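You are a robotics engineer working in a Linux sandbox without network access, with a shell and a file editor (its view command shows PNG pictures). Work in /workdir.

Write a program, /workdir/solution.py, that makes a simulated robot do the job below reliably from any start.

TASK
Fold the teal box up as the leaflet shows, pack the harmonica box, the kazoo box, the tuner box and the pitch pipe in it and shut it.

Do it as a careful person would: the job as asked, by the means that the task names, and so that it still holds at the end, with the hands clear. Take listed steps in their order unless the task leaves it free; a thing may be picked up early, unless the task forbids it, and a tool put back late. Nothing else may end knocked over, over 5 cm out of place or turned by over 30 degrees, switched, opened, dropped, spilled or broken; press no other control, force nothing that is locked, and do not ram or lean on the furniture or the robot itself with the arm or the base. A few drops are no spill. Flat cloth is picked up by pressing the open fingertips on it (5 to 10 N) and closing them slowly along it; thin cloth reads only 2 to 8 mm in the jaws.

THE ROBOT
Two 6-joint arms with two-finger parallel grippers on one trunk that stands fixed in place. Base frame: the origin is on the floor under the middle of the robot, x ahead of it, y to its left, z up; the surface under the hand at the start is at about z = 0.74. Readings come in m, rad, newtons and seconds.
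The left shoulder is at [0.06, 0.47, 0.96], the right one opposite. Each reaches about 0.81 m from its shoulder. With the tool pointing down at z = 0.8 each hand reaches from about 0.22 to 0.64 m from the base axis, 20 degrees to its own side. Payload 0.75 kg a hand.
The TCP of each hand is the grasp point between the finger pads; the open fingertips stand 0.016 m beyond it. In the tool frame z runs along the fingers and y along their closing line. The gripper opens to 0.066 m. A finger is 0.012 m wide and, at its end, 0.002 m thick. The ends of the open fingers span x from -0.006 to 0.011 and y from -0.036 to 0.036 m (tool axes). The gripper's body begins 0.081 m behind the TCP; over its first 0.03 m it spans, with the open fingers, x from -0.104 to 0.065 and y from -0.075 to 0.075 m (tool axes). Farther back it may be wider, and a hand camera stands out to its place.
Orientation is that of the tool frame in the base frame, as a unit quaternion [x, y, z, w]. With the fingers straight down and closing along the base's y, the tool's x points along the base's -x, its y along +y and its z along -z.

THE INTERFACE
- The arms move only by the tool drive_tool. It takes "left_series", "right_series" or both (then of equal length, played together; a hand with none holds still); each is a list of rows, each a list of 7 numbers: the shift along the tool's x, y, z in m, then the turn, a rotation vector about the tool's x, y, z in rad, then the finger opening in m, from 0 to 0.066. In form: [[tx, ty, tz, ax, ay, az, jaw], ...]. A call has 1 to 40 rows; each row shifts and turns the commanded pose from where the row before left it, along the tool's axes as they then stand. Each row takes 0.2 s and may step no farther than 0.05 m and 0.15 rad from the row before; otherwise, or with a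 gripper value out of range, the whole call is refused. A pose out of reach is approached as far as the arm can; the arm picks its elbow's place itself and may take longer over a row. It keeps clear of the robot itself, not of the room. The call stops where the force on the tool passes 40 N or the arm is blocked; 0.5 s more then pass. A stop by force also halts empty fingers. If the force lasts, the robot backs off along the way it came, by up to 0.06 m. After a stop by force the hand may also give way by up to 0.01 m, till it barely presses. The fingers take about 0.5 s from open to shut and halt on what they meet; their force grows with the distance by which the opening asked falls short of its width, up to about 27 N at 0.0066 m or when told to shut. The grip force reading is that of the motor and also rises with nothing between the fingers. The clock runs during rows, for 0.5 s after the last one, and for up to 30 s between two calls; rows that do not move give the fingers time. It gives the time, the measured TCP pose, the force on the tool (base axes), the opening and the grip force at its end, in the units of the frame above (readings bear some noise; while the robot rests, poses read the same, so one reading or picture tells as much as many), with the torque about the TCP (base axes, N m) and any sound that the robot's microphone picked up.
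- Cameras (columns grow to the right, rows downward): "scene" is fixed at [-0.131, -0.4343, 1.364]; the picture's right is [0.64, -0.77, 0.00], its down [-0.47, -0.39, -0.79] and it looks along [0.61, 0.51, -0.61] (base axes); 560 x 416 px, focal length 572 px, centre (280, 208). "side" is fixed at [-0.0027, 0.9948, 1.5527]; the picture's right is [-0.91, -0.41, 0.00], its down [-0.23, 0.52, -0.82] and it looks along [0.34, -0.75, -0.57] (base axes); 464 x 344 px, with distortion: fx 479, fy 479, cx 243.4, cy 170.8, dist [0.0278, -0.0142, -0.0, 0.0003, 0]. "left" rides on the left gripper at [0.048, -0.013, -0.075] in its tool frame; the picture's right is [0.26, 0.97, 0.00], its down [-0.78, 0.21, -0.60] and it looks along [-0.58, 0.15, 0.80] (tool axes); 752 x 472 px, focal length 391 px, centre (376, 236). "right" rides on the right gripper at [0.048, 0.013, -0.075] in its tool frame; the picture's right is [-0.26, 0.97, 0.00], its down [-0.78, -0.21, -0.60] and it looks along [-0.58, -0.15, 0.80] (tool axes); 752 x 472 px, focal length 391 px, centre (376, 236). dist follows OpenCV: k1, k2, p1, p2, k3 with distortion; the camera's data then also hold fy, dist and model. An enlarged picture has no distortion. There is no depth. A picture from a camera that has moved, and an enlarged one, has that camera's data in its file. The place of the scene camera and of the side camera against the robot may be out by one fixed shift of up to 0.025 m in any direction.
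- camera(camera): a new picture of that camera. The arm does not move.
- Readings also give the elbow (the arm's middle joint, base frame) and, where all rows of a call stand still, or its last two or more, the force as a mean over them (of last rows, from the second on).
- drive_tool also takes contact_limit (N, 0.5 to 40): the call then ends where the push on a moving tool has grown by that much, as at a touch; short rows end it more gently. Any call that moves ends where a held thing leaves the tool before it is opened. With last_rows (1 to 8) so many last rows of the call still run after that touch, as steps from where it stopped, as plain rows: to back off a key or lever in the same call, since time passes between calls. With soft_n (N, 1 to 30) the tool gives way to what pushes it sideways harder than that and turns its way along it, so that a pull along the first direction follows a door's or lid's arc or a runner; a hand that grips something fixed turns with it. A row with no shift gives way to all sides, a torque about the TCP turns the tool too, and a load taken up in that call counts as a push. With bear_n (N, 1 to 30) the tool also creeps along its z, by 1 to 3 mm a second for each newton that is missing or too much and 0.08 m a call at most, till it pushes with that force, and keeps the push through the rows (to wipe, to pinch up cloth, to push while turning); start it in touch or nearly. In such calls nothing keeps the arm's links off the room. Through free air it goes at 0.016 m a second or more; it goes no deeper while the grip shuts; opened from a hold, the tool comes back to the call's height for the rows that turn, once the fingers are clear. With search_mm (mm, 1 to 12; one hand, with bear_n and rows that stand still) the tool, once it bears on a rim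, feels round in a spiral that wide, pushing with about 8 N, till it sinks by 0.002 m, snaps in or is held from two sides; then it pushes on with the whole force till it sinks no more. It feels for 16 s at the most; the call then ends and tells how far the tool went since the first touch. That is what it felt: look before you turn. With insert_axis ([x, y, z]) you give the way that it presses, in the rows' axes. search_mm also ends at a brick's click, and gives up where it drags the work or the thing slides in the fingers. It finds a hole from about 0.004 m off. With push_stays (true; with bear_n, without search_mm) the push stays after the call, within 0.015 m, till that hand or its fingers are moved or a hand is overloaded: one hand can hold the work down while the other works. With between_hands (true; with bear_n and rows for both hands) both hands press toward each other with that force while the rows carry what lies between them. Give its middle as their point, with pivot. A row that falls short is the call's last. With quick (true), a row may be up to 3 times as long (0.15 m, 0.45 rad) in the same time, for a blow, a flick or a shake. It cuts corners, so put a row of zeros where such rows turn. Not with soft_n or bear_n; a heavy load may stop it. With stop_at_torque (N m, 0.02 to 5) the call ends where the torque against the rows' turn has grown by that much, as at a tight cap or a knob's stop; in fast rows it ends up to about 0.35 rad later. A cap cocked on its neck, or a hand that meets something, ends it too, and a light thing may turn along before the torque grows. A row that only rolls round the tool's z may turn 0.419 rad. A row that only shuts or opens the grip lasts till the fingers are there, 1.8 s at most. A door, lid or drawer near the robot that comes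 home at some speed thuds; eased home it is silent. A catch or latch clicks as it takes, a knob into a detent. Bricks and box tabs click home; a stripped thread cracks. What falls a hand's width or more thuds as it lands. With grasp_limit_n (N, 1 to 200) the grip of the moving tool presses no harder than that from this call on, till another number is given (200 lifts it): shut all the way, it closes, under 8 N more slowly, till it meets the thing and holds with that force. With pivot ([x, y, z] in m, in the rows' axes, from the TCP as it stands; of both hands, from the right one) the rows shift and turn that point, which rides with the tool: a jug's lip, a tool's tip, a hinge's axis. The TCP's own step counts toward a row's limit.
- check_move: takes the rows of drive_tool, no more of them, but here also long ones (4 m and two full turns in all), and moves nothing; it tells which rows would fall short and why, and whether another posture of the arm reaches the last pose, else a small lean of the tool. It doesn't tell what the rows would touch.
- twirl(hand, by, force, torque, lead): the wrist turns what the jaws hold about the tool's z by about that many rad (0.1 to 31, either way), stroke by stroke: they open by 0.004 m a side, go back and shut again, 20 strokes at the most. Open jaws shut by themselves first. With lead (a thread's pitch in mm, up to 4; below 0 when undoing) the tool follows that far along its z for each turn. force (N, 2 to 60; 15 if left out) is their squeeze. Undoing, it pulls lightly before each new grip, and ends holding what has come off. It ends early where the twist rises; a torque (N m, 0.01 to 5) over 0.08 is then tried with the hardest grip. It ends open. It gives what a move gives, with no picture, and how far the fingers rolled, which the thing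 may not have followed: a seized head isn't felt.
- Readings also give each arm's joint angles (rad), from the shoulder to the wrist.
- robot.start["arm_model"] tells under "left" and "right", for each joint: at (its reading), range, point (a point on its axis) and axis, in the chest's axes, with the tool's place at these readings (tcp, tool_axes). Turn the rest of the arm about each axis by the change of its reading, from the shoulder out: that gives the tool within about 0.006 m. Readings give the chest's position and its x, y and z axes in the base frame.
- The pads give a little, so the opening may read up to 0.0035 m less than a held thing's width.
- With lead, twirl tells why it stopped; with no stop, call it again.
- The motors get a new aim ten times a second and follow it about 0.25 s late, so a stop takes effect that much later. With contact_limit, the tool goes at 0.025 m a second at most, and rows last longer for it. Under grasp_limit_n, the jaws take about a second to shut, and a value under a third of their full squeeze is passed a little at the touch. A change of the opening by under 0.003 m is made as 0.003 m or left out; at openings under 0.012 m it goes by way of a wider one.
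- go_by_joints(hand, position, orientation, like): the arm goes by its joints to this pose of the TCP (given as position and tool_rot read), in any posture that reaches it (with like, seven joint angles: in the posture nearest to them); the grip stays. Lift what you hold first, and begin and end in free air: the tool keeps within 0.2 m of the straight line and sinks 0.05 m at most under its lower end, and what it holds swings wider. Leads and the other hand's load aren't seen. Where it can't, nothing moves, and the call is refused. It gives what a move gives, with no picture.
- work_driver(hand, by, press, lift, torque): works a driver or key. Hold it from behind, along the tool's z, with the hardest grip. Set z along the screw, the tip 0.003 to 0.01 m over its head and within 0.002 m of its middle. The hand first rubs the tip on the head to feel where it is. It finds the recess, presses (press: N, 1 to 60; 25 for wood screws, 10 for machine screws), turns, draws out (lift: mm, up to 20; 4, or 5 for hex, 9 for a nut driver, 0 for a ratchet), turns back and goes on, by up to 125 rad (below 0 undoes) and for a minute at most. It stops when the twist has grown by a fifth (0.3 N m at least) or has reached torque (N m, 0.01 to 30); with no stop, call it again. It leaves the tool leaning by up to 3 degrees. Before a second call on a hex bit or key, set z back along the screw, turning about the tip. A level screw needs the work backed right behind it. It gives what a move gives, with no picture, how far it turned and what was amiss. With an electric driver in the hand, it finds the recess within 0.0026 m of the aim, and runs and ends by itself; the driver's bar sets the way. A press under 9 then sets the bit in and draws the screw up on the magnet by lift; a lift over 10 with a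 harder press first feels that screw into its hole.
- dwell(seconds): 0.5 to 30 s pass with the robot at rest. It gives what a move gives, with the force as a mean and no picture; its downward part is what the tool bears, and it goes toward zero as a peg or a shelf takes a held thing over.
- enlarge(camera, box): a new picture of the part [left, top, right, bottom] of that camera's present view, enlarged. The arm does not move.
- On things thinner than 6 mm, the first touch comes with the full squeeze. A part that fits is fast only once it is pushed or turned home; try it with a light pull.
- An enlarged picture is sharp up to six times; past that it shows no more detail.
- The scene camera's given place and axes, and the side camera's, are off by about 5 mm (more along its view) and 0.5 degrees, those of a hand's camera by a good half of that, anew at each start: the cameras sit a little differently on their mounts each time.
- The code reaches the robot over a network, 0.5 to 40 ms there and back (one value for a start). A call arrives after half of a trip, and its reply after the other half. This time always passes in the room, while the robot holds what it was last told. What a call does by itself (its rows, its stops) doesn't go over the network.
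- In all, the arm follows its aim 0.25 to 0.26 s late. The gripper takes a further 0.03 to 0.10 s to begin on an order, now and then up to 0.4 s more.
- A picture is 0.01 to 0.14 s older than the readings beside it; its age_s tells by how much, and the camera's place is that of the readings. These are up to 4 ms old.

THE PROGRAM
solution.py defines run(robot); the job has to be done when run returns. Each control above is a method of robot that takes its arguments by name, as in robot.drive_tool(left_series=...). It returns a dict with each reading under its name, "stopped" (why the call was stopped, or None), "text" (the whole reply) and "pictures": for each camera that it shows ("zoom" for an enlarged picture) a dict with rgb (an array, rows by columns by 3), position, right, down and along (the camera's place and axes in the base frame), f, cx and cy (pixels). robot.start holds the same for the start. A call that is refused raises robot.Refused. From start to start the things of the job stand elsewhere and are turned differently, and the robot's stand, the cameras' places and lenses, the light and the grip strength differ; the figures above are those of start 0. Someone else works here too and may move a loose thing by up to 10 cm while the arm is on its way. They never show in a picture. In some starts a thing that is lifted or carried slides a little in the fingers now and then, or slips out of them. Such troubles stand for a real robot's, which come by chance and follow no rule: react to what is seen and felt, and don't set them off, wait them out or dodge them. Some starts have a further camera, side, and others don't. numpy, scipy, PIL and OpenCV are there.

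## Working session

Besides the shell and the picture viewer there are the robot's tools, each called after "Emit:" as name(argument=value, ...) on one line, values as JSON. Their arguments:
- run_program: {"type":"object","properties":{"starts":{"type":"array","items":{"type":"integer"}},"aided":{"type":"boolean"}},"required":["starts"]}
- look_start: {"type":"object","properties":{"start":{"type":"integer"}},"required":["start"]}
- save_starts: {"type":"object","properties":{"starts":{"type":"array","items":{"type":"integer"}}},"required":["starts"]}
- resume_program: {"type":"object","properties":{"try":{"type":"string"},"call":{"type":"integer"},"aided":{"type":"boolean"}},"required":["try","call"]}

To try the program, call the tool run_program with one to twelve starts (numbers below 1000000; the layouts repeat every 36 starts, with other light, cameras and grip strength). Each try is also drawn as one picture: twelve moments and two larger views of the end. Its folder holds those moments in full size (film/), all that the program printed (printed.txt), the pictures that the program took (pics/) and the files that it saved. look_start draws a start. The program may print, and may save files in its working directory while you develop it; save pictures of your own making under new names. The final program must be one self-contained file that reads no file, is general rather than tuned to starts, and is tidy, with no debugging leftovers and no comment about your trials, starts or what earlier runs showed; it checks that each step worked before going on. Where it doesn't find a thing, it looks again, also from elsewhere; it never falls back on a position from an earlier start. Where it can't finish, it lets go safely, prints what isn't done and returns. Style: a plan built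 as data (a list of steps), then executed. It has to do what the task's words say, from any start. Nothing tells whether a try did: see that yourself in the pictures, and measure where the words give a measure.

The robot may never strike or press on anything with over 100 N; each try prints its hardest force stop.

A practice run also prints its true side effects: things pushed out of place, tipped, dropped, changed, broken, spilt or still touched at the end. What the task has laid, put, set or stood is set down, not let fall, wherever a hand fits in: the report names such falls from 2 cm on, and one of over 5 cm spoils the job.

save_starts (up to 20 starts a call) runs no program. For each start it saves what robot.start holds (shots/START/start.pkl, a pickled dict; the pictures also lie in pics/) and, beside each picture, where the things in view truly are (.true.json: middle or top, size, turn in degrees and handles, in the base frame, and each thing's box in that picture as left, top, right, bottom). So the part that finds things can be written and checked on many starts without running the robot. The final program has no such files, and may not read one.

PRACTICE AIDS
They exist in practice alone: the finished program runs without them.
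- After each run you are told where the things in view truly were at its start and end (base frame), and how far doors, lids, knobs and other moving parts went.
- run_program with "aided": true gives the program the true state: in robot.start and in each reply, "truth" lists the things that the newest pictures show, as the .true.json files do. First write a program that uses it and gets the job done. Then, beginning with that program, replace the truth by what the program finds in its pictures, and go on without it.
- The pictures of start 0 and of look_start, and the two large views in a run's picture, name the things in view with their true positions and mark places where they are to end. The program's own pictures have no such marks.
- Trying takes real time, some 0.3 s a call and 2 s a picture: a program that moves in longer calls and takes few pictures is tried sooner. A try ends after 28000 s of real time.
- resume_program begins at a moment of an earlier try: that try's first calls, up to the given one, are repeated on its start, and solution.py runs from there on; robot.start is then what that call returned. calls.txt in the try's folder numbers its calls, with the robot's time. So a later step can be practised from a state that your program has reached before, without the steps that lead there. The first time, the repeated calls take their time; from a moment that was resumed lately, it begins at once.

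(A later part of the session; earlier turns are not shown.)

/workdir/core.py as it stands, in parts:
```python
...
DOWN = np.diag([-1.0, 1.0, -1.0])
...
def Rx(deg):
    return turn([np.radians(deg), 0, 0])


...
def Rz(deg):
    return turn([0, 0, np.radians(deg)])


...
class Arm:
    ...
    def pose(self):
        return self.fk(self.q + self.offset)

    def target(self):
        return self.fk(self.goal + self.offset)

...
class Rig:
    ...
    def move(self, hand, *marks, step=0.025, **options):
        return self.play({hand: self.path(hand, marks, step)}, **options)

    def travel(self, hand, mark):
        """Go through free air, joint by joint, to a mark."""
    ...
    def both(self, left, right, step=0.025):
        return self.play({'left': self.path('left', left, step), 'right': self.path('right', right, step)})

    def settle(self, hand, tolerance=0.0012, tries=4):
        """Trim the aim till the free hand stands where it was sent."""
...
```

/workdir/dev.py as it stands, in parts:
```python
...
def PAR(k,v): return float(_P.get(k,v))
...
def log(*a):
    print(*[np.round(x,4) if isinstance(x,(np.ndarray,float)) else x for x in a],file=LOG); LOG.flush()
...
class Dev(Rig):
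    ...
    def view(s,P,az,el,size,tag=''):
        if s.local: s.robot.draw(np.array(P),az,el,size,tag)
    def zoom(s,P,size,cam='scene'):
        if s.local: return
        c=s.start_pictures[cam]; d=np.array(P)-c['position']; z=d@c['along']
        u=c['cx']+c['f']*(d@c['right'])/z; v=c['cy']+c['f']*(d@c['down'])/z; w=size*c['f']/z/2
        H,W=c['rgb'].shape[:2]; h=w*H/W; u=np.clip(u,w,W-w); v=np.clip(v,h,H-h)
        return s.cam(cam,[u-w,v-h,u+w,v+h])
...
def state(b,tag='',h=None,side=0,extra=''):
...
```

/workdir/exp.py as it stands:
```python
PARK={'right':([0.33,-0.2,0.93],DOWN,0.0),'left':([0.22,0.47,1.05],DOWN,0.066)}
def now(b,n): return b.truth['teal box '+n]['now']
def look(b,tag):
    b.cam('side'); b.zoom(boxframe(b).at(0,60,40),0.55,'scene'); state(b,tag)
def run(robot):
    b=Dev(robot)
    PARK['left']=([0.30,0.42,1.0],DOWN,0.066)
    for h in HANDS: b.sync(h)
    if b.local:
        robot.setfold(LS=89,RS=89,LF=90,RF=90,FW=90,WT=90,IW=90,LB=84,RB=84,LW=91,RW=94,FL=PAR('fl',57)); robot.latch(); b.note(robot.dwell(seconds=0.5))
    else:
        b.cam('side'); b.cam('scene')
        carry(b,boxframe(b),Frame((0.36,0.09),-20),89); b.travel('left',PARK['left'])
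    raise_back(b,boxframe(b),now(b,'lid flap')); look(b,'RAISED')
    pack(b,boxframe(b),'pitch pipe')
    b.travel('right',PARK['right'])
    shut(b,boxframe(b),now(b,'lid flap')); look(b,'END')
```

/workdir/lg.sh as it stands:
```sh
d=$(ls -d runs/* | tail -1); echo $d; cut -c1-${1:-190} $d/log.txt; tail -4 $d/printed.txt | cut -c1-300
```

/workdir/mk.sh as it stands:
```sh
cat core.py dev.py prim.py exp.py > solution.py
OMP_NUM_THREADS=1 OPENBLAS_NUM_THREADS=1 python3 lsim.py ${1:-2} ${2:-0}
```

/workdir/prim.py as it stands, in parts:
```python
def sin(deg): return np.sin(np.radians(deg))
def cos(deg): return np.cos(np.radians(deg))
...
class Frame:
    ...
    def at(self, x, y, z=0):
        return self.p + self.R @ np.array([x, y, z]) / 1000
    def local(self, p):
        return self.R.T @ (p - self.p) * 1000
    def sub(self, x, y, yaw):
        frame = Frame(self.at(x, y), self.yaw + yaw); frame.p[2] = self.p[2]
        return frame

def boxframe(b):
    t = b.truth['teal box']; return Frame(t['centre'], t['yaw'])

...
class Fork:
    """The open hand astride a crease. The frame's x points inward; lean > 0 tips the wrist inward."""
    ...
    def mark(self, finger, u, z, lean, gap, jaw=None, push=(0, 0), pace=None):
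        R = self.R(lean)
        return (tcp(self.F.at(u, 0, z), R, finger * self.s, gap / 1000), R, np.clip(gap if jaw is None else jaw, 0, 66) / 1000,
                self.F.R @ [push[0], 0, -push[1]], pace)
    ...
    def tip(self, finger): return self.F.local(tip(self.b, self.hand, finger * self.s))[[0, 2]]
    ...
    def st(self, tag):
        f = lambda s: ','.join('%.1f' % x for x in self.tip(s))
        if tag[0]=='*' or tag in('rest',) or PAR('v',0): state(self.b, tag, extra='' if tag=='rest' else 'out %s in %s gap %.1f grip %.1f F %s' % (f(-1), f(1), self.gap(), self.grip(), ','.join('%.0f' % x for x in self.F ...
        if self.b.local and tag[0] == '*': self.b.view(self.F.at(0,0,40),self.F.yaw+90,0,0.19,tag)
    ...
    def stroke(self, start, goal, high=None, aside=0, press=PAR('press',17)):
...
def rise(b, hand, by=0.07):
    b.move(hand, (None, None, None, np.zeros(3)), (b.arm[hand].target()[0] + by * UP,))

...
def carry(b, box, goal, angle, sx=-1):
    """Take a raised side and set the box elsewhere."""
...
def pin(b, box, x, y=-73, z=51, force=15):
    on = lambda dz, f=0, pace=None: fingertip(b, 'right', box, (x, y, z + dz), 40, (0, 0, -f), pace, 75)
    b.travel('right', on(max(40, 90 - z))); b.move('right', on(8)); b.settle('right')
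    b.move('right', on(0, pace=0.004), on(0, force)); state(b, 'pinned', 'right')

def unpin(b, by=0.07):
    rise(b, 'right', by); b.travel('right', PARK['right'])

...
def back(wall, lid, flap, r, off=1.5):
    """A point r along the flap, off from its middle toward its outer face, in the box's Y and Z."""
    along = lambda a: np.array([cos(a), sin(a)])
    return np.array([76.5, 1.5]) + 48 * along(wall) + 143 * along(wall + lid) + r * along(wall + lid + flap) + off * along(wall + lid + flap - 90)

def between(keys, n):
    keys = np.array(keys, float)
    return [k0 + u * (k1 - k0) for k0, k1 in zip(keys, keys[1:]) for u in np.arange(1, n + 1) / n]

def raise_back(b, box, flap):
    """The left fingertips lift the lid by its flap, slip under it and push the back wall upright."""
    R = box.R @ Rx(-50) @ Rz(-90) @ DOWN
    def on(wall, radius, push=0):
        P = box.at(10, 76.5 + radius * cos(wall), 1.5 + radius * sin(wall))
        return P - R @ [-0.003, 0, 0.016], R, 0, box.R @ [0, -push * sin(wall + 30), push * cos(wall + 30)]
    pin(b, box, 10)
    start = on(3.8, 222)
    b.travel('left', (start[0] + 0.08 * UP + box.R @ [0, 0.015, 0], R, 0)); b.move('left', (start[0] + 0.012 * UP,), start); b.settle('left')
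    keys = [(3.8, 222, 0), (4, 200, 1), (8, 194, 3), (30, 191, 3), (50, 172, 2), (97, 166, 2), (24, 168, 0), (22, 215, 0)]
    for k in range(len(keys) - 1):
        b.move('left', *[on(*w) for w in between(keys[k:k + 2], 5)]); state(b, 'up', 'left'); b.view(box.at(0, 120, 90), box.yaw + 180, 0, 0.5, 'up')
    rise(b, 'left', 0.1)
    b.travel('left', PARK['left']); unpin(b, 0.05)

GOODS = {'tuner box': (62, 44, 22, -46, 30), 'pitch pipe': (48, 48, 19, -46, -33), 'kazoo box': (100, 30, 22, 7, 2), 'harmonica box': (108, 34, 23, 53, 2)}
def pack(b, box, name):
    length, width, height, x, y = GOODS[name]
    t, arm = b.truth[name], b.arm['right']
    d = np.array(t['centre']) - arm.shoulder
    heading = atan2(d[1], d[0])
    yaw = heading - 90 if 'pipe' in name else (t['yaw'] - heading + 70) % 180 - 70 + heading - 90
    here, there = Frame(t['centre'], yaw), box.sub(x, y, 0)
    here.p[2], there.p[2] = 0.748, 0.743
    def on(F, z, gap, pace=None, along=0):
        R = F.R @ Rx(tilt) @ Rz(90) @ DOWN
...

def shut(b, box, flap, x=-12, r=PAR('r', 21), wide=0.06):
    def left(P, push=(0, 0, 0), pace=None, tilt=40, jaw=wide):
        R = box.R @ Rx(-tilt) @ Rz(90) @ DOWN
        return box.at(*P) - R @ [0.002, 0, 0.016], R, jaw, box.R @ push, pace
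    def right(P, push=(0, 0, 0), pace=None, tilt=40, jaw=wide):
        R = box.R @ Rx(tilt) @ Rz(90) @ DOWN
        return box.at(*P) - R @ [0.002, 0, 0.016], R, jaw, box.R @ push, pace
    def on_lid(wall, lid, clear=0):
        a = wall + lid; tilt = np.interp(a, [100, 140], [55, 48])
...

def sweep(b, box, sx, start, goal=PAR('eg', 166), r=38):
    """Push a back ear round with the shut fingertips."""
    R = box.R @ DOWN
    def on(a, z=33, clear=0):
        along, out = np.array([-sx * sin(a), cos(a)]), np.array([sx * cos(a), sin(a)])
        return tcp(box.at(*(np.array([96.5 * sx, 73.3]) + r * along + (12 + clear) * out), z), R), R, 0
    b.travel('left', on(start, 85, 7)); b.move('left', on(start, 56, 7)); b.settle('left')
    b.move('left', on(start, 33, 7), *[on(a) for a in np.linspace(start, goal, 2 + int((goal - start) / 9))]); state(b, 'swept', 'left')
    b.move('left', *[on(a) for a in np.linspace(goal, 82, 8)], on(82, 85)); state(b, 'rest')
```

```bash
cd /workdir && python3 - <<'E'
s=open('prim.py').read()
i=s.index('def raise_back'); j=s.index('GOODS =')
s=s[:i]+'''def raise_back(b, box, flap):
    """Lift the lid by its flap, then get the fingertips under it and push the back wall upright."""
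    pin(b, box, 10)
    f = Fork(b, 'left', box.sub(0, 0, -90), -1)
    def on(wall, lid, bent, gap, r=20):
        y, z = back(wall, lid, bent, r, 0)
        return f.mark(0, -y, z, wall + lid + bent - 90, gap)
    held = max(flap, 58)
    y, z = back(0, 0, flap, 22, 0)
    b.travel('left', f.mark(0, -y, 90, -25, 50)); b.move('left', f.mark(0, -y, 55, -25, 50)); b.settle('left')
    b.move('left', f.mark(0, -y + 3, 22, -25, 50)); b.move('left', on(0, 0, held, 0), on(0, 0, held, 0), grasp_limit_n=200); f.st('*grip')
    keys = [(0, 0, held), (22, 8, flap), (62, 6, flap - 10)]
    b.move('left', *[on(*w, 0) for w in between(keys, 6)], holding=True); f.st('*up')
    b.move('left', *[on(*w, 0) for w in between([keys[-1], (24, 0, flap)], 6)], on(24, 0, flap, 45), on(24, 0, flap, 45), on(24, 0, flap, 45, 70)); f.st('*down')
    R = box.R @ Rx(-50) @ Rz(-90) @ DOWN
    def under(wall, radius, push=0):
        P = box.at(10, 76.5 + radius * cos(wall), 1.5 + radius * sin(wall))
        return P - R @ [-0.005, 0, 0.016], R, 0, box.R @ [0, -push * sin(wall), push * cos(wall)]
    b.travel('left', under(32, 270)); b.move('left', under(12, 215), under(12, 170)); state(b, 'under', 'left')
    keys = [(12, 170, 0), (50, 170, 2), (96, 168, 2)]
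    b.move('left', *[under(*w) for w in between(keys, 6)]); state(b, 'up', 'left'); b.view(box.at(0, 120, 90), box.yaw + 180, 0, 0.5, 'up')
    b.move('left', *[under(*w) for w in between([keys[-1], (30, 170, 0)], 8)], under(30, 240))
    b.travel('left', PARK['left']); unpin(b, 0.05)

'''+s[j:]
open('prim.py','w').write(s)
E
for s in 0 1; do BOX="(0.36,0.09,-20)" sh mk.sh 2 $s | grep -v END; done
```

```text
TEXT CLICK
8 pinned box 360,90,-19 LS=90 RS=90 FW=90 LF=90 RF=90 LB=84 RB=84 WT=90 IW=90 FL=57 LW=91 RW=94  tip 10.6 -69.7 54.5 F 1 1 29
16 *grip out -278.8,18.5 in -277.2,19.5 gap 1.9 grip 22.0 F 4,-11,10
19 *up tilt1 BW=56 LB=87 RB=87 LID=10 FL=52 out -148.3,195.6 in -146.6,194.7 gap 1.9 grip 22.0 F -8,-14,-0
23 *down BW=23 LB=85 RB=85 LID=-1 FL=58 out -283.8,145.0 in -239.3,152.0 gap 45.0 grip 0.0 F 0,1,-8
29 under  tip 10.1 246.9 31.3 F 11 0 -12
32 up tilt1 BW=90 LB=90 RB=90 LID=8  tip 9.8 61.3 163.0 F -9 5 7
44 RAISED box 360,91,-20 LS=90 RS=90 FW=90 BW=41 LF=90 RF=90 LB=86 RB=86 WT=90 IW=90 FL=57 LW=91 RW=94 
   tips [ 0.1 -1.5  6.5] [-2.5252 -1.5472  9.6056]
50 pitch pipe tilt 6 gap 46.6 
   at [-48. -33.  13.] -33 tilt 0
70 pinned box 361,93,-20  tip 21.2 -70.1 54.4 F 1 1 31
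78 over tilt1 BW=90 LB=90 RB=90 LID=53  tip 33.8 -13.6 118.6 F -10 9 9
85 both LID=57 FL=74  tip -11.7 -57.3 119.5 F -1 -3 12
88 behind BW=89  tip -15.7 100.8 41.6 F 0 0 10
90 stop  tip -16.6 84.2 40.2 F -9 5 11
91 tuck box 362,90,-20 LID=60 FL=90  tip -11.8 -54.6 112.2 F -2 -6 14
   lag [-0.1 -6.5]
93 tuck BW=85 LID=67 FL=107  tip -11.9 -53.8 98.3 F -5 -11 13
   lag [ 1.4 -4.4]
94 tuck LID=80 FL=102  tip -12.0 -64.3 65.4 F -3 -7 10
95 let go box 361,88,-20 FL=91  tip -14.9 -77.8 63.2 F 5 10 -10
98 pressed box 359,82,-19 BW=87 LID=95 FL=83  tip -16.2 -45.1 47.3 F -2 -1 17
108 SHUT box 359,83,-19 LS=90 RS=90 FW=90 BW=87 LF=90 RF=90 LB=90 RB=90 WT=90 IW=91 LID=94 FL=84 LW=91 RW=94 
sim 108s real 13s
TEXT CLICK
8 pinned box 360,90,-19 LS=90 RS=90 FW=90 LF=90 RF=90 LB=84 RB=84 WT=90 IW=90 FL=57 LW=91 RW=94  tip 11.6 -70.0 54.5 F 1 1 28
15 *grip out -278.1,17.1 in -276.4,18.1 gap 1.9 grip 22.0 F 4,-11,10
18 *up tilt2 BW=56 LB=87 RB=87 LID=10 FL=52 out -148.7,195.3 in -146.9,194.5 gap 1.9 grip 22.0 F -8,-14,-0
22 *down BW=23 LB=85 RB=85 LID=-1 FL=57 out -283.6,144.1 in -239.1,151.2 gap 45.0 grip 0.0 F 0,1,-8
28 under  tip 8.6 246.3 30.3 F 11 0 -12
31 up tilt1 BW=90 LB=90 RB=90 LID=8  tip 8.5 60.6 162.4 F -9 6 7
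43 RAISED box 360,90,-20 LS=90 RS=90 FW=90 BW=41 LF=91 RF=90 LB=86 RB=86 WT=90 IW=90 FL=57 LW=91 RW=94 
   tips [ 0.1 -1.   5.1] [-2.7071 -1.259   9.6196]
49 pitch pipe tilt 6 gap 46.6 
   at [-46. -34.  13.] -33 tilt 0
69 pinned box 361,93,-20  tip 20.8 -69.3 54.5 F 1 1 30
78 over tilt2 BW=90 LB=90 RB=90 LID=54  tip 35.4 -13.4 117.7 F -10 9 9
82 both LID=57 FL=74  tip -9.9 -57.5 118.4 F -1 -2 12
85 behind BW=88  tip -14.1 100.2 41.2 F 0 0 10
86 stop  tip -15.4 83.7 41.3 F -9 5 10
88 tuck box 362,90,-20 LID=60 FL=92  tip -10.4 -53.6 112.9 F -2 -7 15
   lag [ 0.2 -8. ]
89 tuck BW=84 LID=68 FL=108  tip -10.6 -51.8 100.3 F -5 -12 14
   lag [ 1.7 -5.8]
91 tuck BW=86 LID=81 FL=105  tip -10.7 -64.1 63.3 F -3 -8 10
91 let go box 362,86,-20 FL=91  tip -13.1 -75.8 64.2 F 5 10 -10
95 pressed box 359,82,-20 BW=87 LID=95 FL=84  tip -14.3 -44.5 47.4 F -0 -1 16
104 SHUT box 359,82,-20 LS=90 RS=90 FW=90 BW=87 LF=90 RF=90 LB=90 RB=90 WT=90 IW=91 LID=94 FL=84 LW=91 RW=94 
sim 104s real 10s
```

```bash
cd /workdir && python3 - <<'E'
s=open('exp.py').read()
s=s.replace("""        carry(b,boxframe""","""        Fork(b, 'left', boxframe(b).sub(0, 267.5, -90), -1, 39.8, need=1.3).stroke(now(b,'lid flap'),108,high=80); rise(b,'left',0.08)
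        carry(b,boxframe""")
open('exp.py','w').write(s)
E
cat core.py dev.py prim.py exp.py > solution.py
```

```text
(no output)
```

Emit:
resume_program(try="038_start2", call=745, aided=true)

```text
start 2: the program ran to its end; ended at 880 s after 196 calls; force stops 1, the hardest at 40 N; side effects: none; picture: runs/039_start2/film.png
truly, at the start (base frame, m): teal box middle [0.399, 0.106, 0.741], turned 19.0 degrees; harmonica box middle [0.383, -0.19, 0.759], turned -88.0 degrees; teal box inside top [0.398, 0.107, 0.743], turned 19.0 degrees; kazoo box middle [0.456, -0.186, 0.759], turned -85.0 degrees; tuner box middle [0.309, -0.195, 0.759], turned -91.0 degrees; pitch pipe middle [0.533, -0.181, 0.757], turned -86.0 degrees; goods board middle [0.423, -0.188, 0.744], turned -86.0 degrees; teal box left side middle [0.285, 0.066, 0.741], turned to 0.0 degrees (shut 90.0, open 0.0); teal box left front ear middle [0.318, -0.031, 0.741], turned to -0.0 degrees (shut 90.0, open 0.0); teal box left back ear middle [0.252, 0.161, 0.741], turned to 0.0 degrees (shut 90.0, open 0.0); teal box inner wall middle [0.449, -0.041, 0.741], turned to -0.0 degrees (shut 90.0, open 0.0); teal box front wall middle [0.432, 0.01, 0.741], turned to -0.0 degrees (shut 90.0, open 0.0); teal box wall top middle [0.441, -0.016, 0.741], turned to -0.0 degrees (shut 90.0, open 0.0); teal box back wall middle [0.366, 0.201, 0.741], turned to -0.0 degrees (shut 90.0, open 0.0); teal box left lid wing middle [0.229, 0.258, 0.741], turned to 0.0 degrees (shut 90.0, open 0.0); teal box lid middle [0.334, 0.291, 0.741], turned to 0.0 degrees (shut 90.0, open 0.0)
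truly, at the end (base frame, m): teal box middle [0.34, 0.049, 0.741], turned -22.0 degrees; harmonica box middle [0.383, -0.19, 0.759], turned -88.0 degrees; kazoo box middle [0.456, -0.186, 0.759], turned -85.0 degrees; tuner box middle [0.309, -0.195, 0.759], turned -91.0 degrees; goods board middle [0.423, -0.188, 0.744], turned -86.0 degrees; teal box wall top middle [0.313, -0.019, 0.79], turned to 80.6 degrees (shut 90.0, open 0.0); teal box front wall middle [0.312, -0.022, 0.766], turned to 89.5 degrees (shut 90.0, open 0.0); teal box inner wall middle [0.314, -0.015, 0.767], turned to 98.4 degrees (shut 90.0, open 0.0); recorder foot joint middle [0.325, 0.539, 0.763], turned -91.0 degrees; teal box left lid wing middle [0.293, 0.179, 0.854], turned to 90.8 degrees (shut 90.0, open 0.0); teal box lid flap middle [0.383, 0.158, 0.932], turned to 58.6 degrees (shut 90.0, open 0.0); teal box right side middle [0.43, 0.014, 0.766], turned to 89.1 degrees (shut 90.0, open 0.0); recorder middle joint middle [0.265, 0.615, 0.76], turned -91.0 degrees; teal box lid middle [0.384, 0.161, 0.848], turned to 31.5 degrees (shut 90.0, open 0.0); recorder rest middle [0.298, 0.615, 0.746], turned -91.0 degrees; recorder head joint middle [0.328, 0.656, 0.763], turned -91.0 degrees
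truly, parts that move: teal box left side turns from 90 (shut) to 0 (open) degrees: 0 at the start, 0 to 88.8 on the way, 88.8 at the end; teal box left front ear turns from 90 (shut) to 0 (open) degrees: -0 at the start, -0 to -0 on the way, -0 at the end; teal box left back ear turns from 90 (shut) to 0 (open) degrees: 0 at the start, 0 to 161.9 on the way, 85.8 at the end; teal box inner wall turns from 90 (shut) to 0 (open) degrees: -0 at the start, -0 to 98.8 on the way, 98.4 at the end; teal box front wall turns from 90 (shut) to 0 (open) degrees: -0 at the start, -0 to 90.5 on the way, 89.5 at the end; teal box wall top turns from 90 (shut) to 0 (open) degrees: -0 at the start, -0 to 80.6 on the way, 80.6 at the end; teal box back wall turns from 90 (shut) to 0 (open) degrees: -0 at the start, -0.7 to 90.5 on the way, 48.8 at the end; teal box left lid wing turns from 90 (shut) to 0 (open) degrees: 0 at the start, 0 to 169.1 on the way, 90.8 at the end
```

```bash
cd /workdir && sh lg.sh
```

```text
runs/039_start2
TEXT 2.07 times; it has an f, cx and cy of its own
739 *fold 108 box 415,131,-2 FW=90 LB=84 RB=84 WT=80 FL=115 LW=91 RW=94 out 4.2,16.6 in 29.2,4.0 gap 28.0 grip 0.2 F -3,-7,31
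742 rest FL=58 
753 held LS=89 RS=89 IW=98 
757 carried box 357,89,-21 
770 pinned  tip 12.3 -73.8 51.3 F -2 -2 16
779 *grip out -280.2,17.0 in -278.5,18.1 gap 2.0 grip 22.6 F 4,-11,4
782 *up tilt1 RB=87 LID=13 FL=48 out -149.6,194.2 in -147.8,193.4 gap 2.0 grip 23.3 F -8,-11,-0
786 *down RB=84 LID=-0 FL=58 out -282.2,143.4 in -237.9,149.4 gap 44.7 grip 0.0 F -0,2,-8
792 under BW=19  tip 9.8 246.8 30.5 F 13 1 -9
795 up tilt1 BW=89 LID=10  tip 6.5 61.8 161.9 F -9 5 3
808 RAISED box 358,91,-21 LS=89 RS=89 FW=90 BW=33 LB=84 RB=84 WT=81 IW=98 FL=58 LW=91 RW=94 
   tips [-0.6 -1.8  6.3] [2.4, 1.2, 3.6]
816 pitch pipe tilt 6 gap 46.0 
   at [-45. -33.  12.] -28 tilt 0
840 pinned  tip 21.1 -68.7 55.3 F -0 4 16
849 over tilt1 BW=90 RB=90 LID=54  tip 33.1 -13.5 115.2 F -9 8 3
856 both LB=90 LID=57 FL=72  tip -13.8 -59.1 114.3 F 1 0 6
860 behind  tip -13.1 98.5 41.1 F 9 -3 -9
861 stop  tip -12.3 83.2 43.9 F -3 3 -2
863 tuck LID=59 FL=92  tip -12.7 -57.7 104.4 F -1 -2 7
   lag [ 0.8 -6.7]
864 tuck box 341,53,-22 BW=55 LB=86 RB=87 LID=32  tip -10.5 -12.1 95.0 F -2 -4 4
   lag [-11.9  -7.1]
866 tuck  tip -10.3 -18.2 67.3 F 2 1 4
867 let go BW=49  tip -9.5 -38.6 63.9 F 6 10 -10
870 pressed box 340,50,-22  tip -12.0 -15.3 37.3 F 1 2 3
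880 SHUT box 340,49,-22 LS=89 RS=89 FW=90 BW=49 LB=86 RB=86 WT=81 IW=98 LID=32 FL=59 LW=91 RW=94 
880 END box 340,49,-22 LS=89 RS=89 FW=90 BW=49 LB=86 RB=86 WT=81 IW=98 LID=32 FL=59 LW=91 RW=94 
```

```bash
cd /workdir
python3 - <<'E'
s=open('prim.py').read()
i=s.index('def shut'); j=s.index('def sweep')
s=s[:i]+'''def shut(b, box, flap, x=-20, r=PAR('r', 20), high=42):
    def left(P, push=(0, 0, 0), pace=None, tilt=40, jaw=0.06):
        R = box.R @ Rx(-tilt) @ Rz(90) @ DOWN
        return box.at(*P) - R @ [0.002, 0, 0.016], R, jaw, box.R @ push, pace
    def on_lid(wall, lid, clear=0):
        a = wall + lid; tilt = np.interp(a, [100, 140], [55, 48])
        return left((38, *back(wall, lid, 0, -28, 1.5 + 5 * abs(cos(a - tilt)) + clear)), 2 * np.array([0, -sin(a), cos(a)]), None, tilt, 0)
    R, across = box.R @ Rx(40) @ DOWN, np.array([cos(40), sin(40)])
    def right(middle, gap, push=(0, 0), pace=None):
        return box.at(x, *middle) - R @ [0.002, 0, 0.016], R, gap / 1000, box.R @ [0, *push], pace
    def astride(lid, bent, inward=0, down=0, clear=0):
        low, normal = back(90, lid, bent, r), np.array([cos(lid), sin(lid)])
        gap = (back(90, lid, 0, 0) - low) @ normal / (across @ normal)
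        return right(low + across * gap / 2 + clear * np.array([-sin(40), cos(40)]), gap, (inward, -down))
    def see(tag, h): state(b, tag, h); b.view(box.at(0, 20, 90), box.yaw + 180, 0, 0.36, tag)
    pin(b, box, 20)
    start = on_lid(24, 0)
    b.travel('left', (start[0] + box.R @ [0, 0.05, 0.09], *start[1:3])); b.move('left', (start[0] + box.R @ [0, 0.03, 0],), start)
    b.move('left', *[on_lid(*w) for w in between([(24, 0), (60, 4), (90, 10), (90, 53)], 5)]); see('over', 'left')
    p = b.arm['right'].target()[0]
    b.move('right', (None, None, None, np.zeros(3)), (p + box.R @ [0, -0.04, 0.025],), right((-130, 130), 20), astride(54, flap, clear=18)); b.settle('right')
    b.move('right', astride(54, flap), astride(56, flap + 8, 0, 1), astride(58, flap + 16, 1, 2)); see('both', 'right')
    b.move('left', on_lid(90, 54, 20), left((35, 70, 140)), left((20, 110, 80)), left((x, 100, high))); b.settle('left'); see('behind', 'left')
    b.move('left', left((x, 82, high), pace=0.006)); see('stop', 'left')
    top = PAR('top', 110)
    keys = [(58, flap + 16, 1, 2), (62, 92, 5, 2), (67, top, 7, 1), (72, top, 7, 1), (79, top - 9, 6, 1)]
    for k in range(4):
        b.both(*zip(*[(left((x, 82, high), (0, -w[2], 0)), astride(*w)) for w in between(keys[k:k + 2], 4)])); see('tuck', 'right')
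        log('   left at %.1f' % box.local(tip(b, 'left'))[1], b.last['left_ft_force'])
    b.zoom(box.at(0, 0, 50), 0.3, 'scene')
    def pressing(lid, gap, down=2): return right(back(90, lid, 0, -20) - across * gap / 2, gap, (0, -down), 0.006)
    b.both([left((x, 82, high))], [pressing(79, 40), pressing(79, 54)]); see('opened', 'right')
    b.both([left((x, 82, high)), left((x, 78, high), (0, -2, 0), 0.001)], [pressing(84, 54), pressing(90, 54, 5)]); see('pressed', 'right')
    b.move('left', left((x, 100, high)), left((0, 110, 100))); b.move('right', (b.arm['right'].target()[0] - 0.06 * R[:, 2], None, None, np.zeros(3)))
    b.travel('left', PARK['left']); b.travel('right', PARK['right']); see('SHUT', None)

'''+s[j:]
open('prim.py','w').write(s)
E
BOX="(0.36,0.09,-20)" sh mk.sh 2 0 | tail -n +13 | grep -v END;  CFG="mu=0.4" BOX="(0.36,0.09,-20)" sh mk.sh 2 1 | tail -n +13 | grep -v END
```

```text
78 over tilt1 BW=90 LB=90 RB=90 LID=53  tip 36.7 -13.6 118.6 F -10 9 9
87 both LID=58 FL=72  tip -19.0 -51.1 123.1 F -1 -2 12
90 behind BW=88  tip -23.6 100.5 41.6 F 0 0 10
92 stop  tip -24.5 84.3 40.1 F -8 5 11
93 tuck box 364,90,-19 BW=83 LID=67 FL=75  tip -19.8 -47.9 115.8 F -6 -15 15
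   left at 86.1 [-5.1425  8.0029  9.3972]
94 tuck LID=70 FL=100  tip -20.1 -44.9 101.9 F -8 -18 11
   left at 85.5 [-4.1389  8.5863  8.4422]
96 tuck BW=85 LID=74 FL=103  tip -20.5 -47.2 90.4 F -2 -7 11
   left at 84.6 [-4.2124  8.1084  8.3267]
97 tuck LID=82 FL=98  tip -20.8 -51.8 70.2 F -2 -6 10
   left at 83.5 [-4.331   6.8945  8.0378]
98 opened tilt3 LID=80 FL=91  tip -22.3 -53.1 70.0 F 7 13 4
STOP force 40
99 pressed tilt1  tip -22.3 -50.3 70.8 F -0 -1 -0
109 SHUT box 363,88,-20 LS=90 RS=90 FW=90 BW=44 LF=90 RF=90 LB=86 RB=86 WT=90 IW=90 LID=40 FL=57 LW=91 RW=94 
sim 109s real 10s
78 over tilt1 BW=90 LB=90 RB=90 LID=54  tip 38.1 -14.1 118.1 F -10 9 9
84 both LID=58 FL=72  tip -19.1 -52.5 121.4 F -1 -2 12
87 behind  tip -22.0 99.0 41.3 F 0 0 10
88 stop  tip -23.3 83.1 41.2 F -8 5 10
90 tuck box 363,91,-20 BW=89 LID=63 FL=89  tip -20.9 -50.1 109.1 F -7 -15 11
   left at 83.0 [-7.5485  7.6525  9.8293]
91 tuck LID=66 FL=109  tip -21.1 -44.6 101.9 F -8 -18 11
   left at 83.4 [-6.3662  8.6933  9.5899]
92 tuck LID=71  tip -21.4 -46.5 89.4 F -3 -7 12
   left at 83.4 [-6.0549  8.5498  9.2639]
93 tuck LID=77 FL=105  tip -21.6 -50.1 73.3 F -2 -6 11
   left at 83.2 [-5.8871  7.7836  9.1292]
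95 opened tilt1 BW=86 LID=76 FL=62  tip -21.9 -53.1 70.2 F 7 14 3
STOP force 41
96 pressed BW=89 LID=71 FL=60  tip -21.7 -49.8 71.3 F -1 -3 2
105 SHUT box 364,90,-19 LS=90 RS=90 FW=90 BW=45 LF=90 RF=90 LB=87 RB=87 WT=90 IW=90 LID=38 FL=58 LW=91 RW=94 
sim 105s real 10s
```

View /workdir/tmp/l.png

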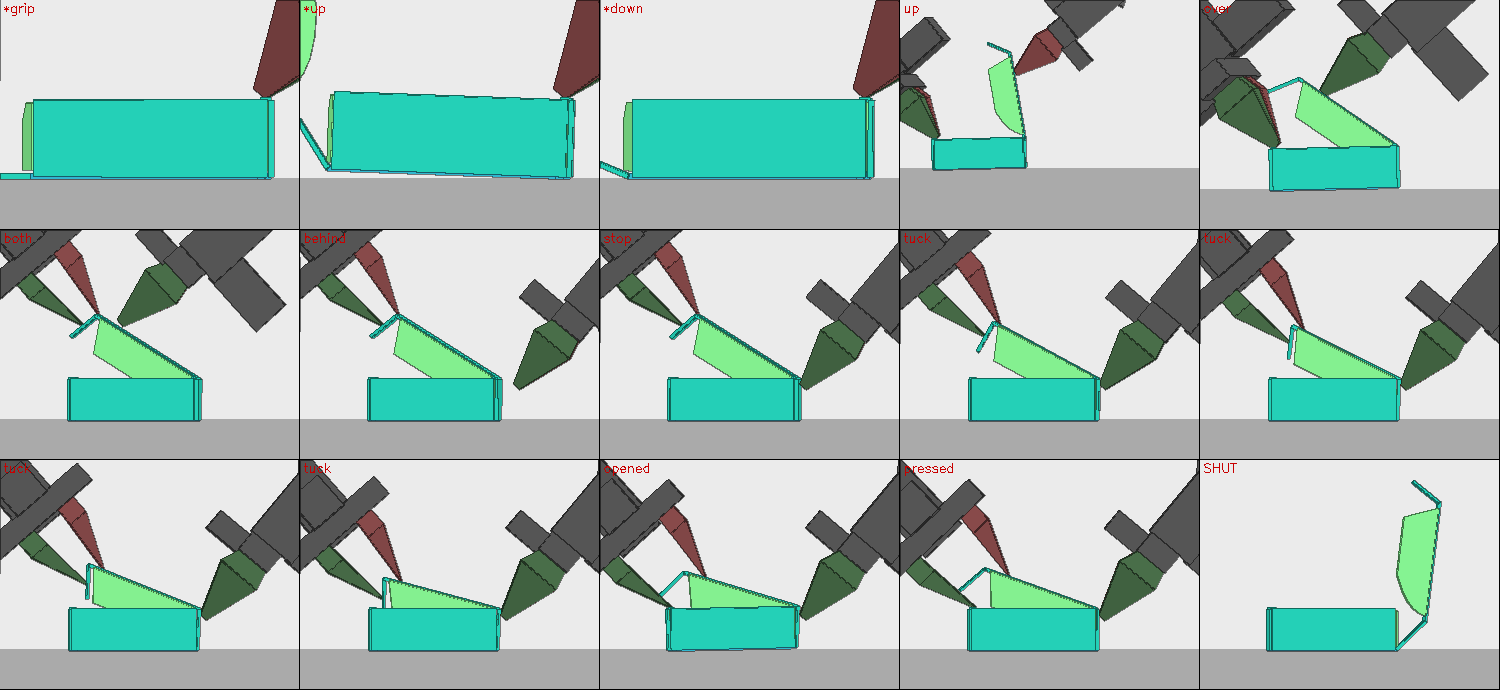

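```bash
cd /workdir && python3 - <<'E'
s=open('prim.py').read()
s=s.replace("keys = [(58, flap + 16, 1, 2), (62, 92, 5, 2), (67, top, 7, 1), (72, top, 7, 1), (79, top - 9, 6, 1)]","keys = [(58, flap + 16, 1, 2), (62, 92, 5, 4), (67, top, 7, 4), (72, top, 7, 4), (80, top - 9, 6, 4)]")
s=s.replace("""        log('   left at %.1f' % box.local(tip(b, 'left'))[1], b.last['left_ft_force'])
""","""        log('   left at %.1f' % box.local(tip(b, 'left'))[1], b.last['left_ft_force'], 'miss', (box.R.T @ (b.arm['right'].target()[0] - b.arm['right'].pose()[0]) * 1000).round(1))
    b.settle('right', 0.002, 2); see('settled', 'right')
""")
s=s.replace("""    def pressing(lid, gap, down=2): return right(back(90, lid, 0, -20) - across * gap / 2, gap, (0, -down), 0.006)
    b.both([left((x, 82, high))], [pressing(79, 40), pressing(79, 54)]); see('opened', 'right')""","""    def pressing(lid, gap, down=4): return right(back(90, lid, 0, -13) - across * gap / 2, gap, (0, -down), 0.006)
    b.both([left((x, 82, high))], [pressing(80, 28), pressing(80, 28), pressing(80, 40), pressing(80, 50)]); see('opened', 'right')""")
s=s.replace("[pressing(84, 54), pressing(90, 54, 5)]","[pressing(85, 50), pressing(90, 50, 6)]")
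open('prim.py','w').write(s)
E
BOX="(0.36,0.09,-20)" sh mk.sh 2 0 | tail -n +16 | grep -v END;  CFG="mu=0.4" BOX="(0.36,0.09,-20)" sh mk.sh 2 1 | tail -n +16 | grep -v END
```

```text
92 stop  tip -24.5 84.3 40.1 F -8 5 11
93 tuck box 364,91,-19 BW=83 LID=68  tip -19.9 -50.4 112.2 F -6 -16 15
   left at 86.4 [-5.0328  8.0898  9.3634] miss [-4.1  0.3 -5.3]
94 tuck BW=85 LID=74 FL=96  tip -20.4 -49.5 92.3 F -8 -18 11
   left at 85.2 [-4.1939  8.4167  8.3805] miss [-3.5  1.6  0.6]
96 tuck LID=77 FL=101  tip -20.7 -49.6 83.1 F -2 -8 11
   left at 84.5 [-4.1858  7.9927  8.2317] miss [-3.  -0.2 -1.6]
97 tuck BW=86 LID=85 FL=94  tip -21.0 -53.9 61.1 F -2 -7 9
   left at 83.3 [-4.3294  6.7376  7.9406] miss [-2.1  0.4  2.1]
98 settled  tip -21.4 -53.7 60.9 F 4 1 -5
100 opened tilt10 box 358,84,-20 FL=90  tip -21.5 -55.5 67.0 F 6 12 6
STOP force 40
101 pressed tilt3  tip -21.4 -50.9 68.1 F -0 -1 2
111 SHUT box 357,84,-20 LS=90 RS=90 FW=89 BW=86 LF=90 RF=90 LB=90 RB=90 WT=90 IW=90 LID=85 FL=91 LW=91 RW=94 
sim 111s real 16s
88 stop  tip -23.3 83.1 41.2 F -8 5 10
90 tuck box 363,92,-20 BW=89 LID=64 FL=88  tip -21.2 -51.3 106.0 F -6 -15 11
   left at 83.0 [-7.5366  7.6789  9.829 ] miss [-1.3  0.6  0.8]
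91 tuck LID=70 FL=106  tip -21.3 -48.6 92.6 F -8 -17 10
   left at 83.4 [-6.4252  8.6985  9.5471] miss [-2.1  0.3  0.3]
92 tuck BW=87 LID=75  tip -21.5 -49.2 81.4 F -2 -7 11
   left at 83.8 [-6.1429  8.8202  9.2507] miss [-2.4 -1.   0.1]
93 tuck LID=83 FL=99  tip -21.7 -52.8 63.0 F -2 -6 10
   left at 83.2 [-6.1207  7.894   9.1714] miss [-2.1 -1.2  0.3]
95 settled FL=98  tip -21.8 -54.0 61.1 F 3 1 -2
97 opened tilt12 box 361,86,-20 LID=86 FL=90  tip -22.3 -56.8 66.8 F 6 12 8
STOP force 40
98 pressed tilt8  tip -22.2 -54.4 68.0 F 0 1 1
107 SHUT box 362,87,-20 LS=90 RS=90 FW=89 BW=86 LF=90 RF=90 LB=90 RB=90 WT=90 IW=90 LID=85 FL=91 LW=91 RW=94 
sim 107s real 16s
```

```bash
cd /workdir && python3 - <<'E'
s=open('prim.py').read()
i=s.index("    def pressing(lid"); j=s.index("    b.move('left', left((x, 100, high)), left((0, 110, 100)))")
s=s[:i]+'''    b.both([left((x, 82, high))], [right((-66, 88), 28), right((-50, 92), 0)]); see('let go', 'right')
    b.both([left((x, 82, high), pace=0.001), left((x, 79, high), (0, -2, 0), 0.001)], [right((-50, 72), 0, (0, -2)), right((-52, 51), 0, (0, -8), 0.006)]); see('pressed', 'right')
'''+s[j:]
s=s.replace("(80, top - 9, 6, 4)]","(78, top - 8, 6, 4)]")
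open('prim.py','w').write(s)
E
BOX="(0.36,0.09,-20)" sh mk.sh 2 0 | tail -n +23 | grep -v END;  CFG="mu=0.4" BOX="(0.36,0.09,-20)" sh mk.sh 2 1 | tail -n +23 | grep -v END; grep -n "camera\|enlarge" runs/039_start2/calls.txt | tail; awk '$2>832 && $2<841' runs/039_start2/calls.txt
```

```text
97 tuck BW=86 LID=83 FL=97  tip -20.9 -53.3 67.1 F -2 -7 10
   left at 83.9 [-4.2168  6.9932  7.9433] miss [-2.5 -0.1  0.8]
98 settled  tip -21.1 -53.5 66.6 F 4 -0 -2
99 let go box 362,90,-20 FL=91  tip -26.3 -47.5 95.0 F -6 -11 8
101 pressed LID=95 FL=84  tip -26.6 -51.0 46.1 F -0 -1 16
109 SHUT box 359,84,-20 LS=90 RS=90 FW=90 BW=87 LF=90 RF=90 LB=90 RB=90 WT=90 IW=91 LID=94 FL=84 LW=91 RW=94 
sim 109s real 16s
93 tuck LID=81 FL=102  tip -21.7 -52.1 68.7 F -2 -6 11
   left at 83.7 [-6.0085  8.1447  9.164 ] miss [-2.3 -1.7 -0.7]
95 settled  tip -21.7 -53.8 66.4 F 2 0 0
96 let go box 363,89,-20 FL=91  tip -26.3 -46.3 92.1 F -6 -11 8
97 pressed box 361,86,-20 LID=95 FL=83  tip -27.1 -50.5 45.9 F -1 -1 19
106 SHUT box 361,86,-19 LS=90 RS=90 FW=90 BW=87 LF=90 RF=90 LB=90 RB=90 WT=90 IW=91 LID=94 FL=84 LW=91 RW=94 
sim 106s real 11s
744:744 723.5 s camera
745:745 723.5 s enlarge
748:748 725.0 s camera
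749:749 725.1 s camera
842:842 807.7 s camera
843:843 807.7 s enlarge
858:858 815.0 s camera
925:925 865.8 s enlarge
940:940 880.1 s camera
941:941 880.2 s enlarge
882 834.1 s drive_tool
883 834.1 s check_move
884 835.2 s drive_tool
885 835.3 s check_move
886 836.0 s drive_tool
887 836.0 s check_move
888 837.0 s drive_tool
889 837.0 s check_move
890 837.8 s drive_tool
891 837.8 s check_move
892 838.6 s drive_tool
893 838.6 s check_move
894 840.1 s drive_tool
895 840.2 s check_move
```

```bash
cd /workdir && sed -i "/pack(b,boxframe(b),'pitch pipe')/d; /b.travel('right',PARK\['right'\])/d" exp.py && cat core.py dev.py prim.py exp.py > solution.py
```

```text
(no output)
```

Emit:
resume_program(try="038_start2", call=745, aided=true)

```text
start 2: the program ran to its end; ended at 848 s after 137 calls; force stops 0; side effects: none; picture: runs/040_start2/film.png
truly, at the start (base frame, m): teal box middle [0.399, 0.106, 0.741], turned 19.0 degrees; harmonica box middle [0.383, -0.19, 0.759], turned -88.0 degrees; teal box inside top [0.398, 0.107, 0.743], turned 19.0 degrees; kazoo box middle [0.456, -0.186, 0.759], turned -85.0 degrees; tuner box middle [0.309, -0.195, 0.759], turned -91.0 degrees; pitch pipe middle [0.533, -0.181, 0.757], turned -86.0 degrees; goods board middle [0.423, -0.188, 0.744], turned -86.0 degrees; teal box left side middle [0.285, 0.066, 0.741], turned to 0.0 degrees (shut 90.0, open 0.0); teal box left front ear middle [0.318, -0.031, 0.741], turned to -0.0 degrees (shut 90.0, open 0.0); teal box left back ear middle [0.252, 0.161, 0.741], turned to 0.0 degrees (shut 90.0, open 0.0); teal box inner wall middle [0.449, -0.041, 0.741], turned to -0.0 degrees (shut 90.0, open 0.0); teal box front wall middle [0.432, 0.01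, 0.741], turned to -0.0 degrees (shut 90.0, open 0.0); teal box wall top middle [0.441, -0.016, 0.741], turned to -0.0 degrees (shut 90.0, open 0.0); teal box back wall middle [0.366, 0.201, 0.741], turned to -0.0 degrees (shut 90.0, open 0.0); teal box left lid wing middle [0.229, 0.258, 0.741], turned to 0.0 degrees (shut 90.0, open 0.0); teal box lid middle [0.334, 0.291, 0.741], turned to 0.0 degrees (shut 90.0, open 0.0)
truly, at the end (base frame, m): teal box middle [0.345, 0.063, 0.741], turned -20.0 degrees; harmonica box middle [0.383, -0.19, 0.759], turned -88.0 degrees; kazoo box middle [0.456, -0.186, 0.759], turned -85.0 degrees; tuner box middle [0.309, -0.195, 0.759], turned -91.0 degrees; pitch pipe middle [0.533, -0.181, 0.757], turned -86.0 degrees; goods board middle [0.423, -0.188, 0.744], turned -86.0 degrees; teal box wall top middle [0.32, -0.006, 0.79], turned to 80.6 degrees (shut 90.0, open 0.0); teal box front wall middle [0.319, -0.009, 0.766], turned to 89.5 degrees (shut 90.0, open 0.0); teal box inner wall middle [0.322, -0.003, 0.767], turned to 98.4 degrees (shut 90.0, open 0.0); recorder foot joint middle [0.325, 0.539, 0.763], turned -91.0 degrees; teal box left lid wing middle [0.286, 0.168, 0.85], turned to 89.5 degrees (shut 90.0, open 0.0); teal box right side middle [0.436, 0.03, 0.766], turned to 89.1 degrees (shut 90.0, open 0.0); teal box lid flap middle [0.369, 0.128, 0.928], turned to 58.7 degrees (shut 90.0, open 0.0); recorder middle joint middle [0.265, 0.615, 0.76], turned -91.0 degrees; teal box lid middle [0.379, 0.154, 0.85], turned to 46.7 degrees (shut 90.0, open 0.0); recorder rest middle [0.298, 0.615, 0.746], turned -91.0 degrees
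truly, parts that move: teal box left side turns from 90 (shut) to 0 (open) degrees: 0 at the start, 0 to 88.8 on the way, 88.8 at the end; teal box left front ear turns from 90 (shut) to 0 (open) degrees: -0 at the start, -0 to -0 on the way, -0 at the end; teal box left back ear turns from 90 (shut) to 0 (open) degrees: 0 at the start, 0 to 90 on the way, 86.1 at the end; teal box inner wall turns from 90 (shut) to 0 (open) degrees: -0 at the start, -0 to 98.5 on the way, 98.4 at the end; teal box front wall turns from 90 (shut) to 0 (open) degrees: -0 at the start, -0 to 90.5 on the way, 89.5 at the end; teal box wall top turns from 90 (shut) to 0 (open) degrees: -0 at the start, -0 to 80.6 on the way, 80.6 at the end; teal box back wall turns from 90 (shut) to 0 (open) degrees: -0 at the start, -0 to 90.5 on the way, 51 at the end; teal box left lid wing turns from 90 (shut) to 0 (open) degrees: 0 at the start, 0 to 90.9 on the way, 89.5 at the end
```

```bash
cd /workdir && sh lg.sh | tail -n +11
```

```text
783 under BW=19  tip 8.6 246.5 31.5 F 11 0 -8
786 up tilt1 BW=89 RB=90 LID=10  tip 8.8 61.8 166.8 F -2 2 4
799 RAISED box 361,91,-20 LS=89 RS=89 FW=90 BW=33 LB=84 RB=84 WT=81 IW=98 FL=57 LW=91 RW=94 
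808 pinned  tip 21.0 -72.0 53.7 F -2 -4 18
816 over tilt1 BW=90 RB=90 LID=52  tip 36.9 -11.6 117.6 F -9 8 4
824 both LB=90 LID=58 FL=69  tip -20.5 -54.6 118.9 F 2 1 4
828 behind  tip -21.1 98.5 41.3 F 1 -1 4
829 stop  tip -20.1 84.2 40.0 F -7 5 5
831 tuck box 362,94,-20 BW=84 LID=69  tip -19.6 -54.2 107.0 F -8 -16 10
   left at 91.6 [0.0, 6.9, 3.2] miss [-0.3  0.1 -0.2]
832 tuck box 367,102,-19 LID=74  tip -19.3 -60.1 93.9 F -11 -24 11
   left at 100.0 [3.6, 11.5, 0.8] miss [-3.5 -0.7 -1. ]
834 tuck tilt1 box 370,106,-18 BW=86 LID=78  tip -20.3 -65.4 82.1 F -3 -11 11
   left at 103.4 [4.0, 12.3, 0.1] miss [-5.3 -2.  -0.5]
835 tuck LID=83 FL=65  tip -20.4 -70.5 67.2 F -3 -9 9
   left at 103.4 [5.6, 11.1, 1.0] miss [-5.  -1.4  0.7]
837 settled box 367,106,-19 FL=60  tip -19.5 -71.9 63.8 F 4 2 -3
838 let go box 358,96,-19 LID=72 FL=85  tip -21.0 -53.9 98.1 F -8 -16 5
840 pressed box 345,63,-20 BW=55 LB=86 RB=87 LID=47  tip -28.3 -27.8 42.0 F 1 1 3
848 SHUT box 345,63,-20 LS=89 RS=89 FW=90 BW=51 LB=86 RB=86 WT=81 IW=98 LID=47 FL=59 LW=90 RW=92 
848 END box 345,63,-20 LS=89 RS=89 FW=90 BW=51 LB=86 RB=86 WT=81 IW=98 LID=47 FL=59 LW=90 RW=92 
```

```bash
cd /workdir && python3 - <<'E'
s=open('prim.py').read()
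s=s.replace("""        low, normal = back(90, lid, bent, r), np.array([cos(lid), sin(lid)])
        gap = (back(90, lid, 0, 0) - low) @ normal / (across @ normal)
        return right(low + across * gap / 2 + clear * np.array([-sin(40), cos(40)]), gap, (inward, -down))""","""        gap = PAR('gap', 31)
        return right(back(90, lid, bent, r) + across * (gap / 2 + 1) + clear * np.array([-sin(40), cos(40)]), gap, (inward, -down))""")
s=s.replace("r=PAR('r', 20), high=42","r=PAR('r', 19), high=42").replace("right((-130, 130), 20)","right((-130, 130), 31)")
s=s.replace("keys = [(58, flap + 16, 1, 2), (62, 92, 5, 4), (67, top, 7, 4), (72, top, 7, 4), (78, top - 8, 6, 4)]","keys = [(56, flap + 16, 1, 2), (60, 92, 5, 3), (65, top, 7, 3), (72, top, 7, 3), (79, top - 8, 6, 3)]").replace("astride(56, flap + 8, 0, 1), astride(58, flap + 16, 1, 2)","astride(55, flap + 8, 0, 1), astride(56, flap + 16, 1, 2)")
s=s.replace("""        log('   left at""","""        if k == 1: b.settle('left', 0.002, 2); b.settle('right', 0.002, 2); see('settled', 'right')
        log('   left at""")
s=s.replace("[right((-66, 88), 28), right((-50, 92), 0)]","[right((-66, 88), 31), right((-50, 92), 0)]")
open('prim.py','w').write(s)
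E
BOX="(0.36,0.09,-20)" sh mk.sh 2 0 | tail -n +13 | grep -v END;  CFG="mu=0.4" BOX="(0.36,0.09,-20)" sh mk.sh 2 1 | tail -n +13 | grep -v END
```

```text
71 stop FL=76  tip -24.4 82.8 41.3 F -9 6 11
72 tuck FL=96  tip -18.3 -42.7 119.7 F -2 -8 12
   left at 82.4 [-7.6922  7.2778 10.7292] miss [-2.7 -2.1 -4.1]
74 tuck box 363,89,-20 LID=61 FL=111  tip -18.5 -41.1 107.0 F -3 -10 12
75 settled box 360,87,-21 BW=88 LID=65  tip -19.5 -41.2 100.8 F -1 -8 12
   left at 81.3 [-5.8555  7.2239  8.8035] miss [-0.2  0.5  1. ]
76 tuck LID=74  tip -20.2 -46.3 80.8 F -1 -7 11
   left at 81.1 [-5.7634  7.0661  8.6421] miss [2.5 2.3 4.4]
78 tuck LID=81 FL=103  tip -20.5 -50.2 63.5 F -1 -5 11
   left at 81.2 [-6.0198  6.5143  8.812 ] miss [2.6 1.6 4.8]
79 settled  tip -20.6 -50.1 63.6 F -1 -3 -8
80 let go BW=86 LID=79 FL=91  tip -21.9 -46.9 92.8 F -6 -11 8
82 pressed box 358,84,-21 BW=87 LID=95 FL=83  tip -23.3 -50.6 46.1 F 0 -0 17
90 SHUT box 353,76,-19 LS=90 RS=90 FW=90 BW=87 LF=90 RF=90 LB=90 RB=90 WT=90 IW=91 LID=94 FL=84 LW=91 RW=94 
sim 90s real 11s
70 stop FL=73  tip -23.2 82.7 41.2 F -4 4 1
72 tuck FL=93  tip -20.1 -44.6 117.3 F -3 -7 12
   left at 82.6 [-4.7805  5.908   1.3154] miss [-0.3 -0.7 -1.7]
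73 tuck LID=62 FL=110  tip -20.9 -42.8 103.5 F -4 -9 11
74 settled  tip -21.8 -42.7 102.8 F -2 -6 12
   left at 82.2 [-3.5264  6.526   1.2703] miss [-0.3 -1.  -1. ]
75 tuck box 362,90,-20 LID=68  tip -22.5 -46.9 86.2 F -2 -6 13
   left at 81.8 [-3.3014  6.2849  1.2413] miss [ 0.2 -0.7 -0.9]
76 tuck LID=77 FL=102  tip -22.7 -52.3 67.6 F -2 -4 11
   left at 81.8 [-3.4447  5.6161  1.4362] miss [0.2 0.1 0.7]
76 settled  tip -22.7 -52.3 67.6 F -2 -4 11
77 let go box 361,86,-19 BW=86 LID=81 FL=91  tip -24.3 -48.3 90.0 F -6 -11 8
79 pressed box 359,84,-20 BW=87 LID=95 FL=83  tip -25.1 -49.3 45.9 F -1 -1 19
87 SHUT box 358,81,-19 LS=90 RS=90 FW=90 BW=87 LF=90 RF=90 LB=90 RB=90 WT=90 IW=91 LID=94 FL=84 LW=91 RW=94 
sim 87s real 14s
```

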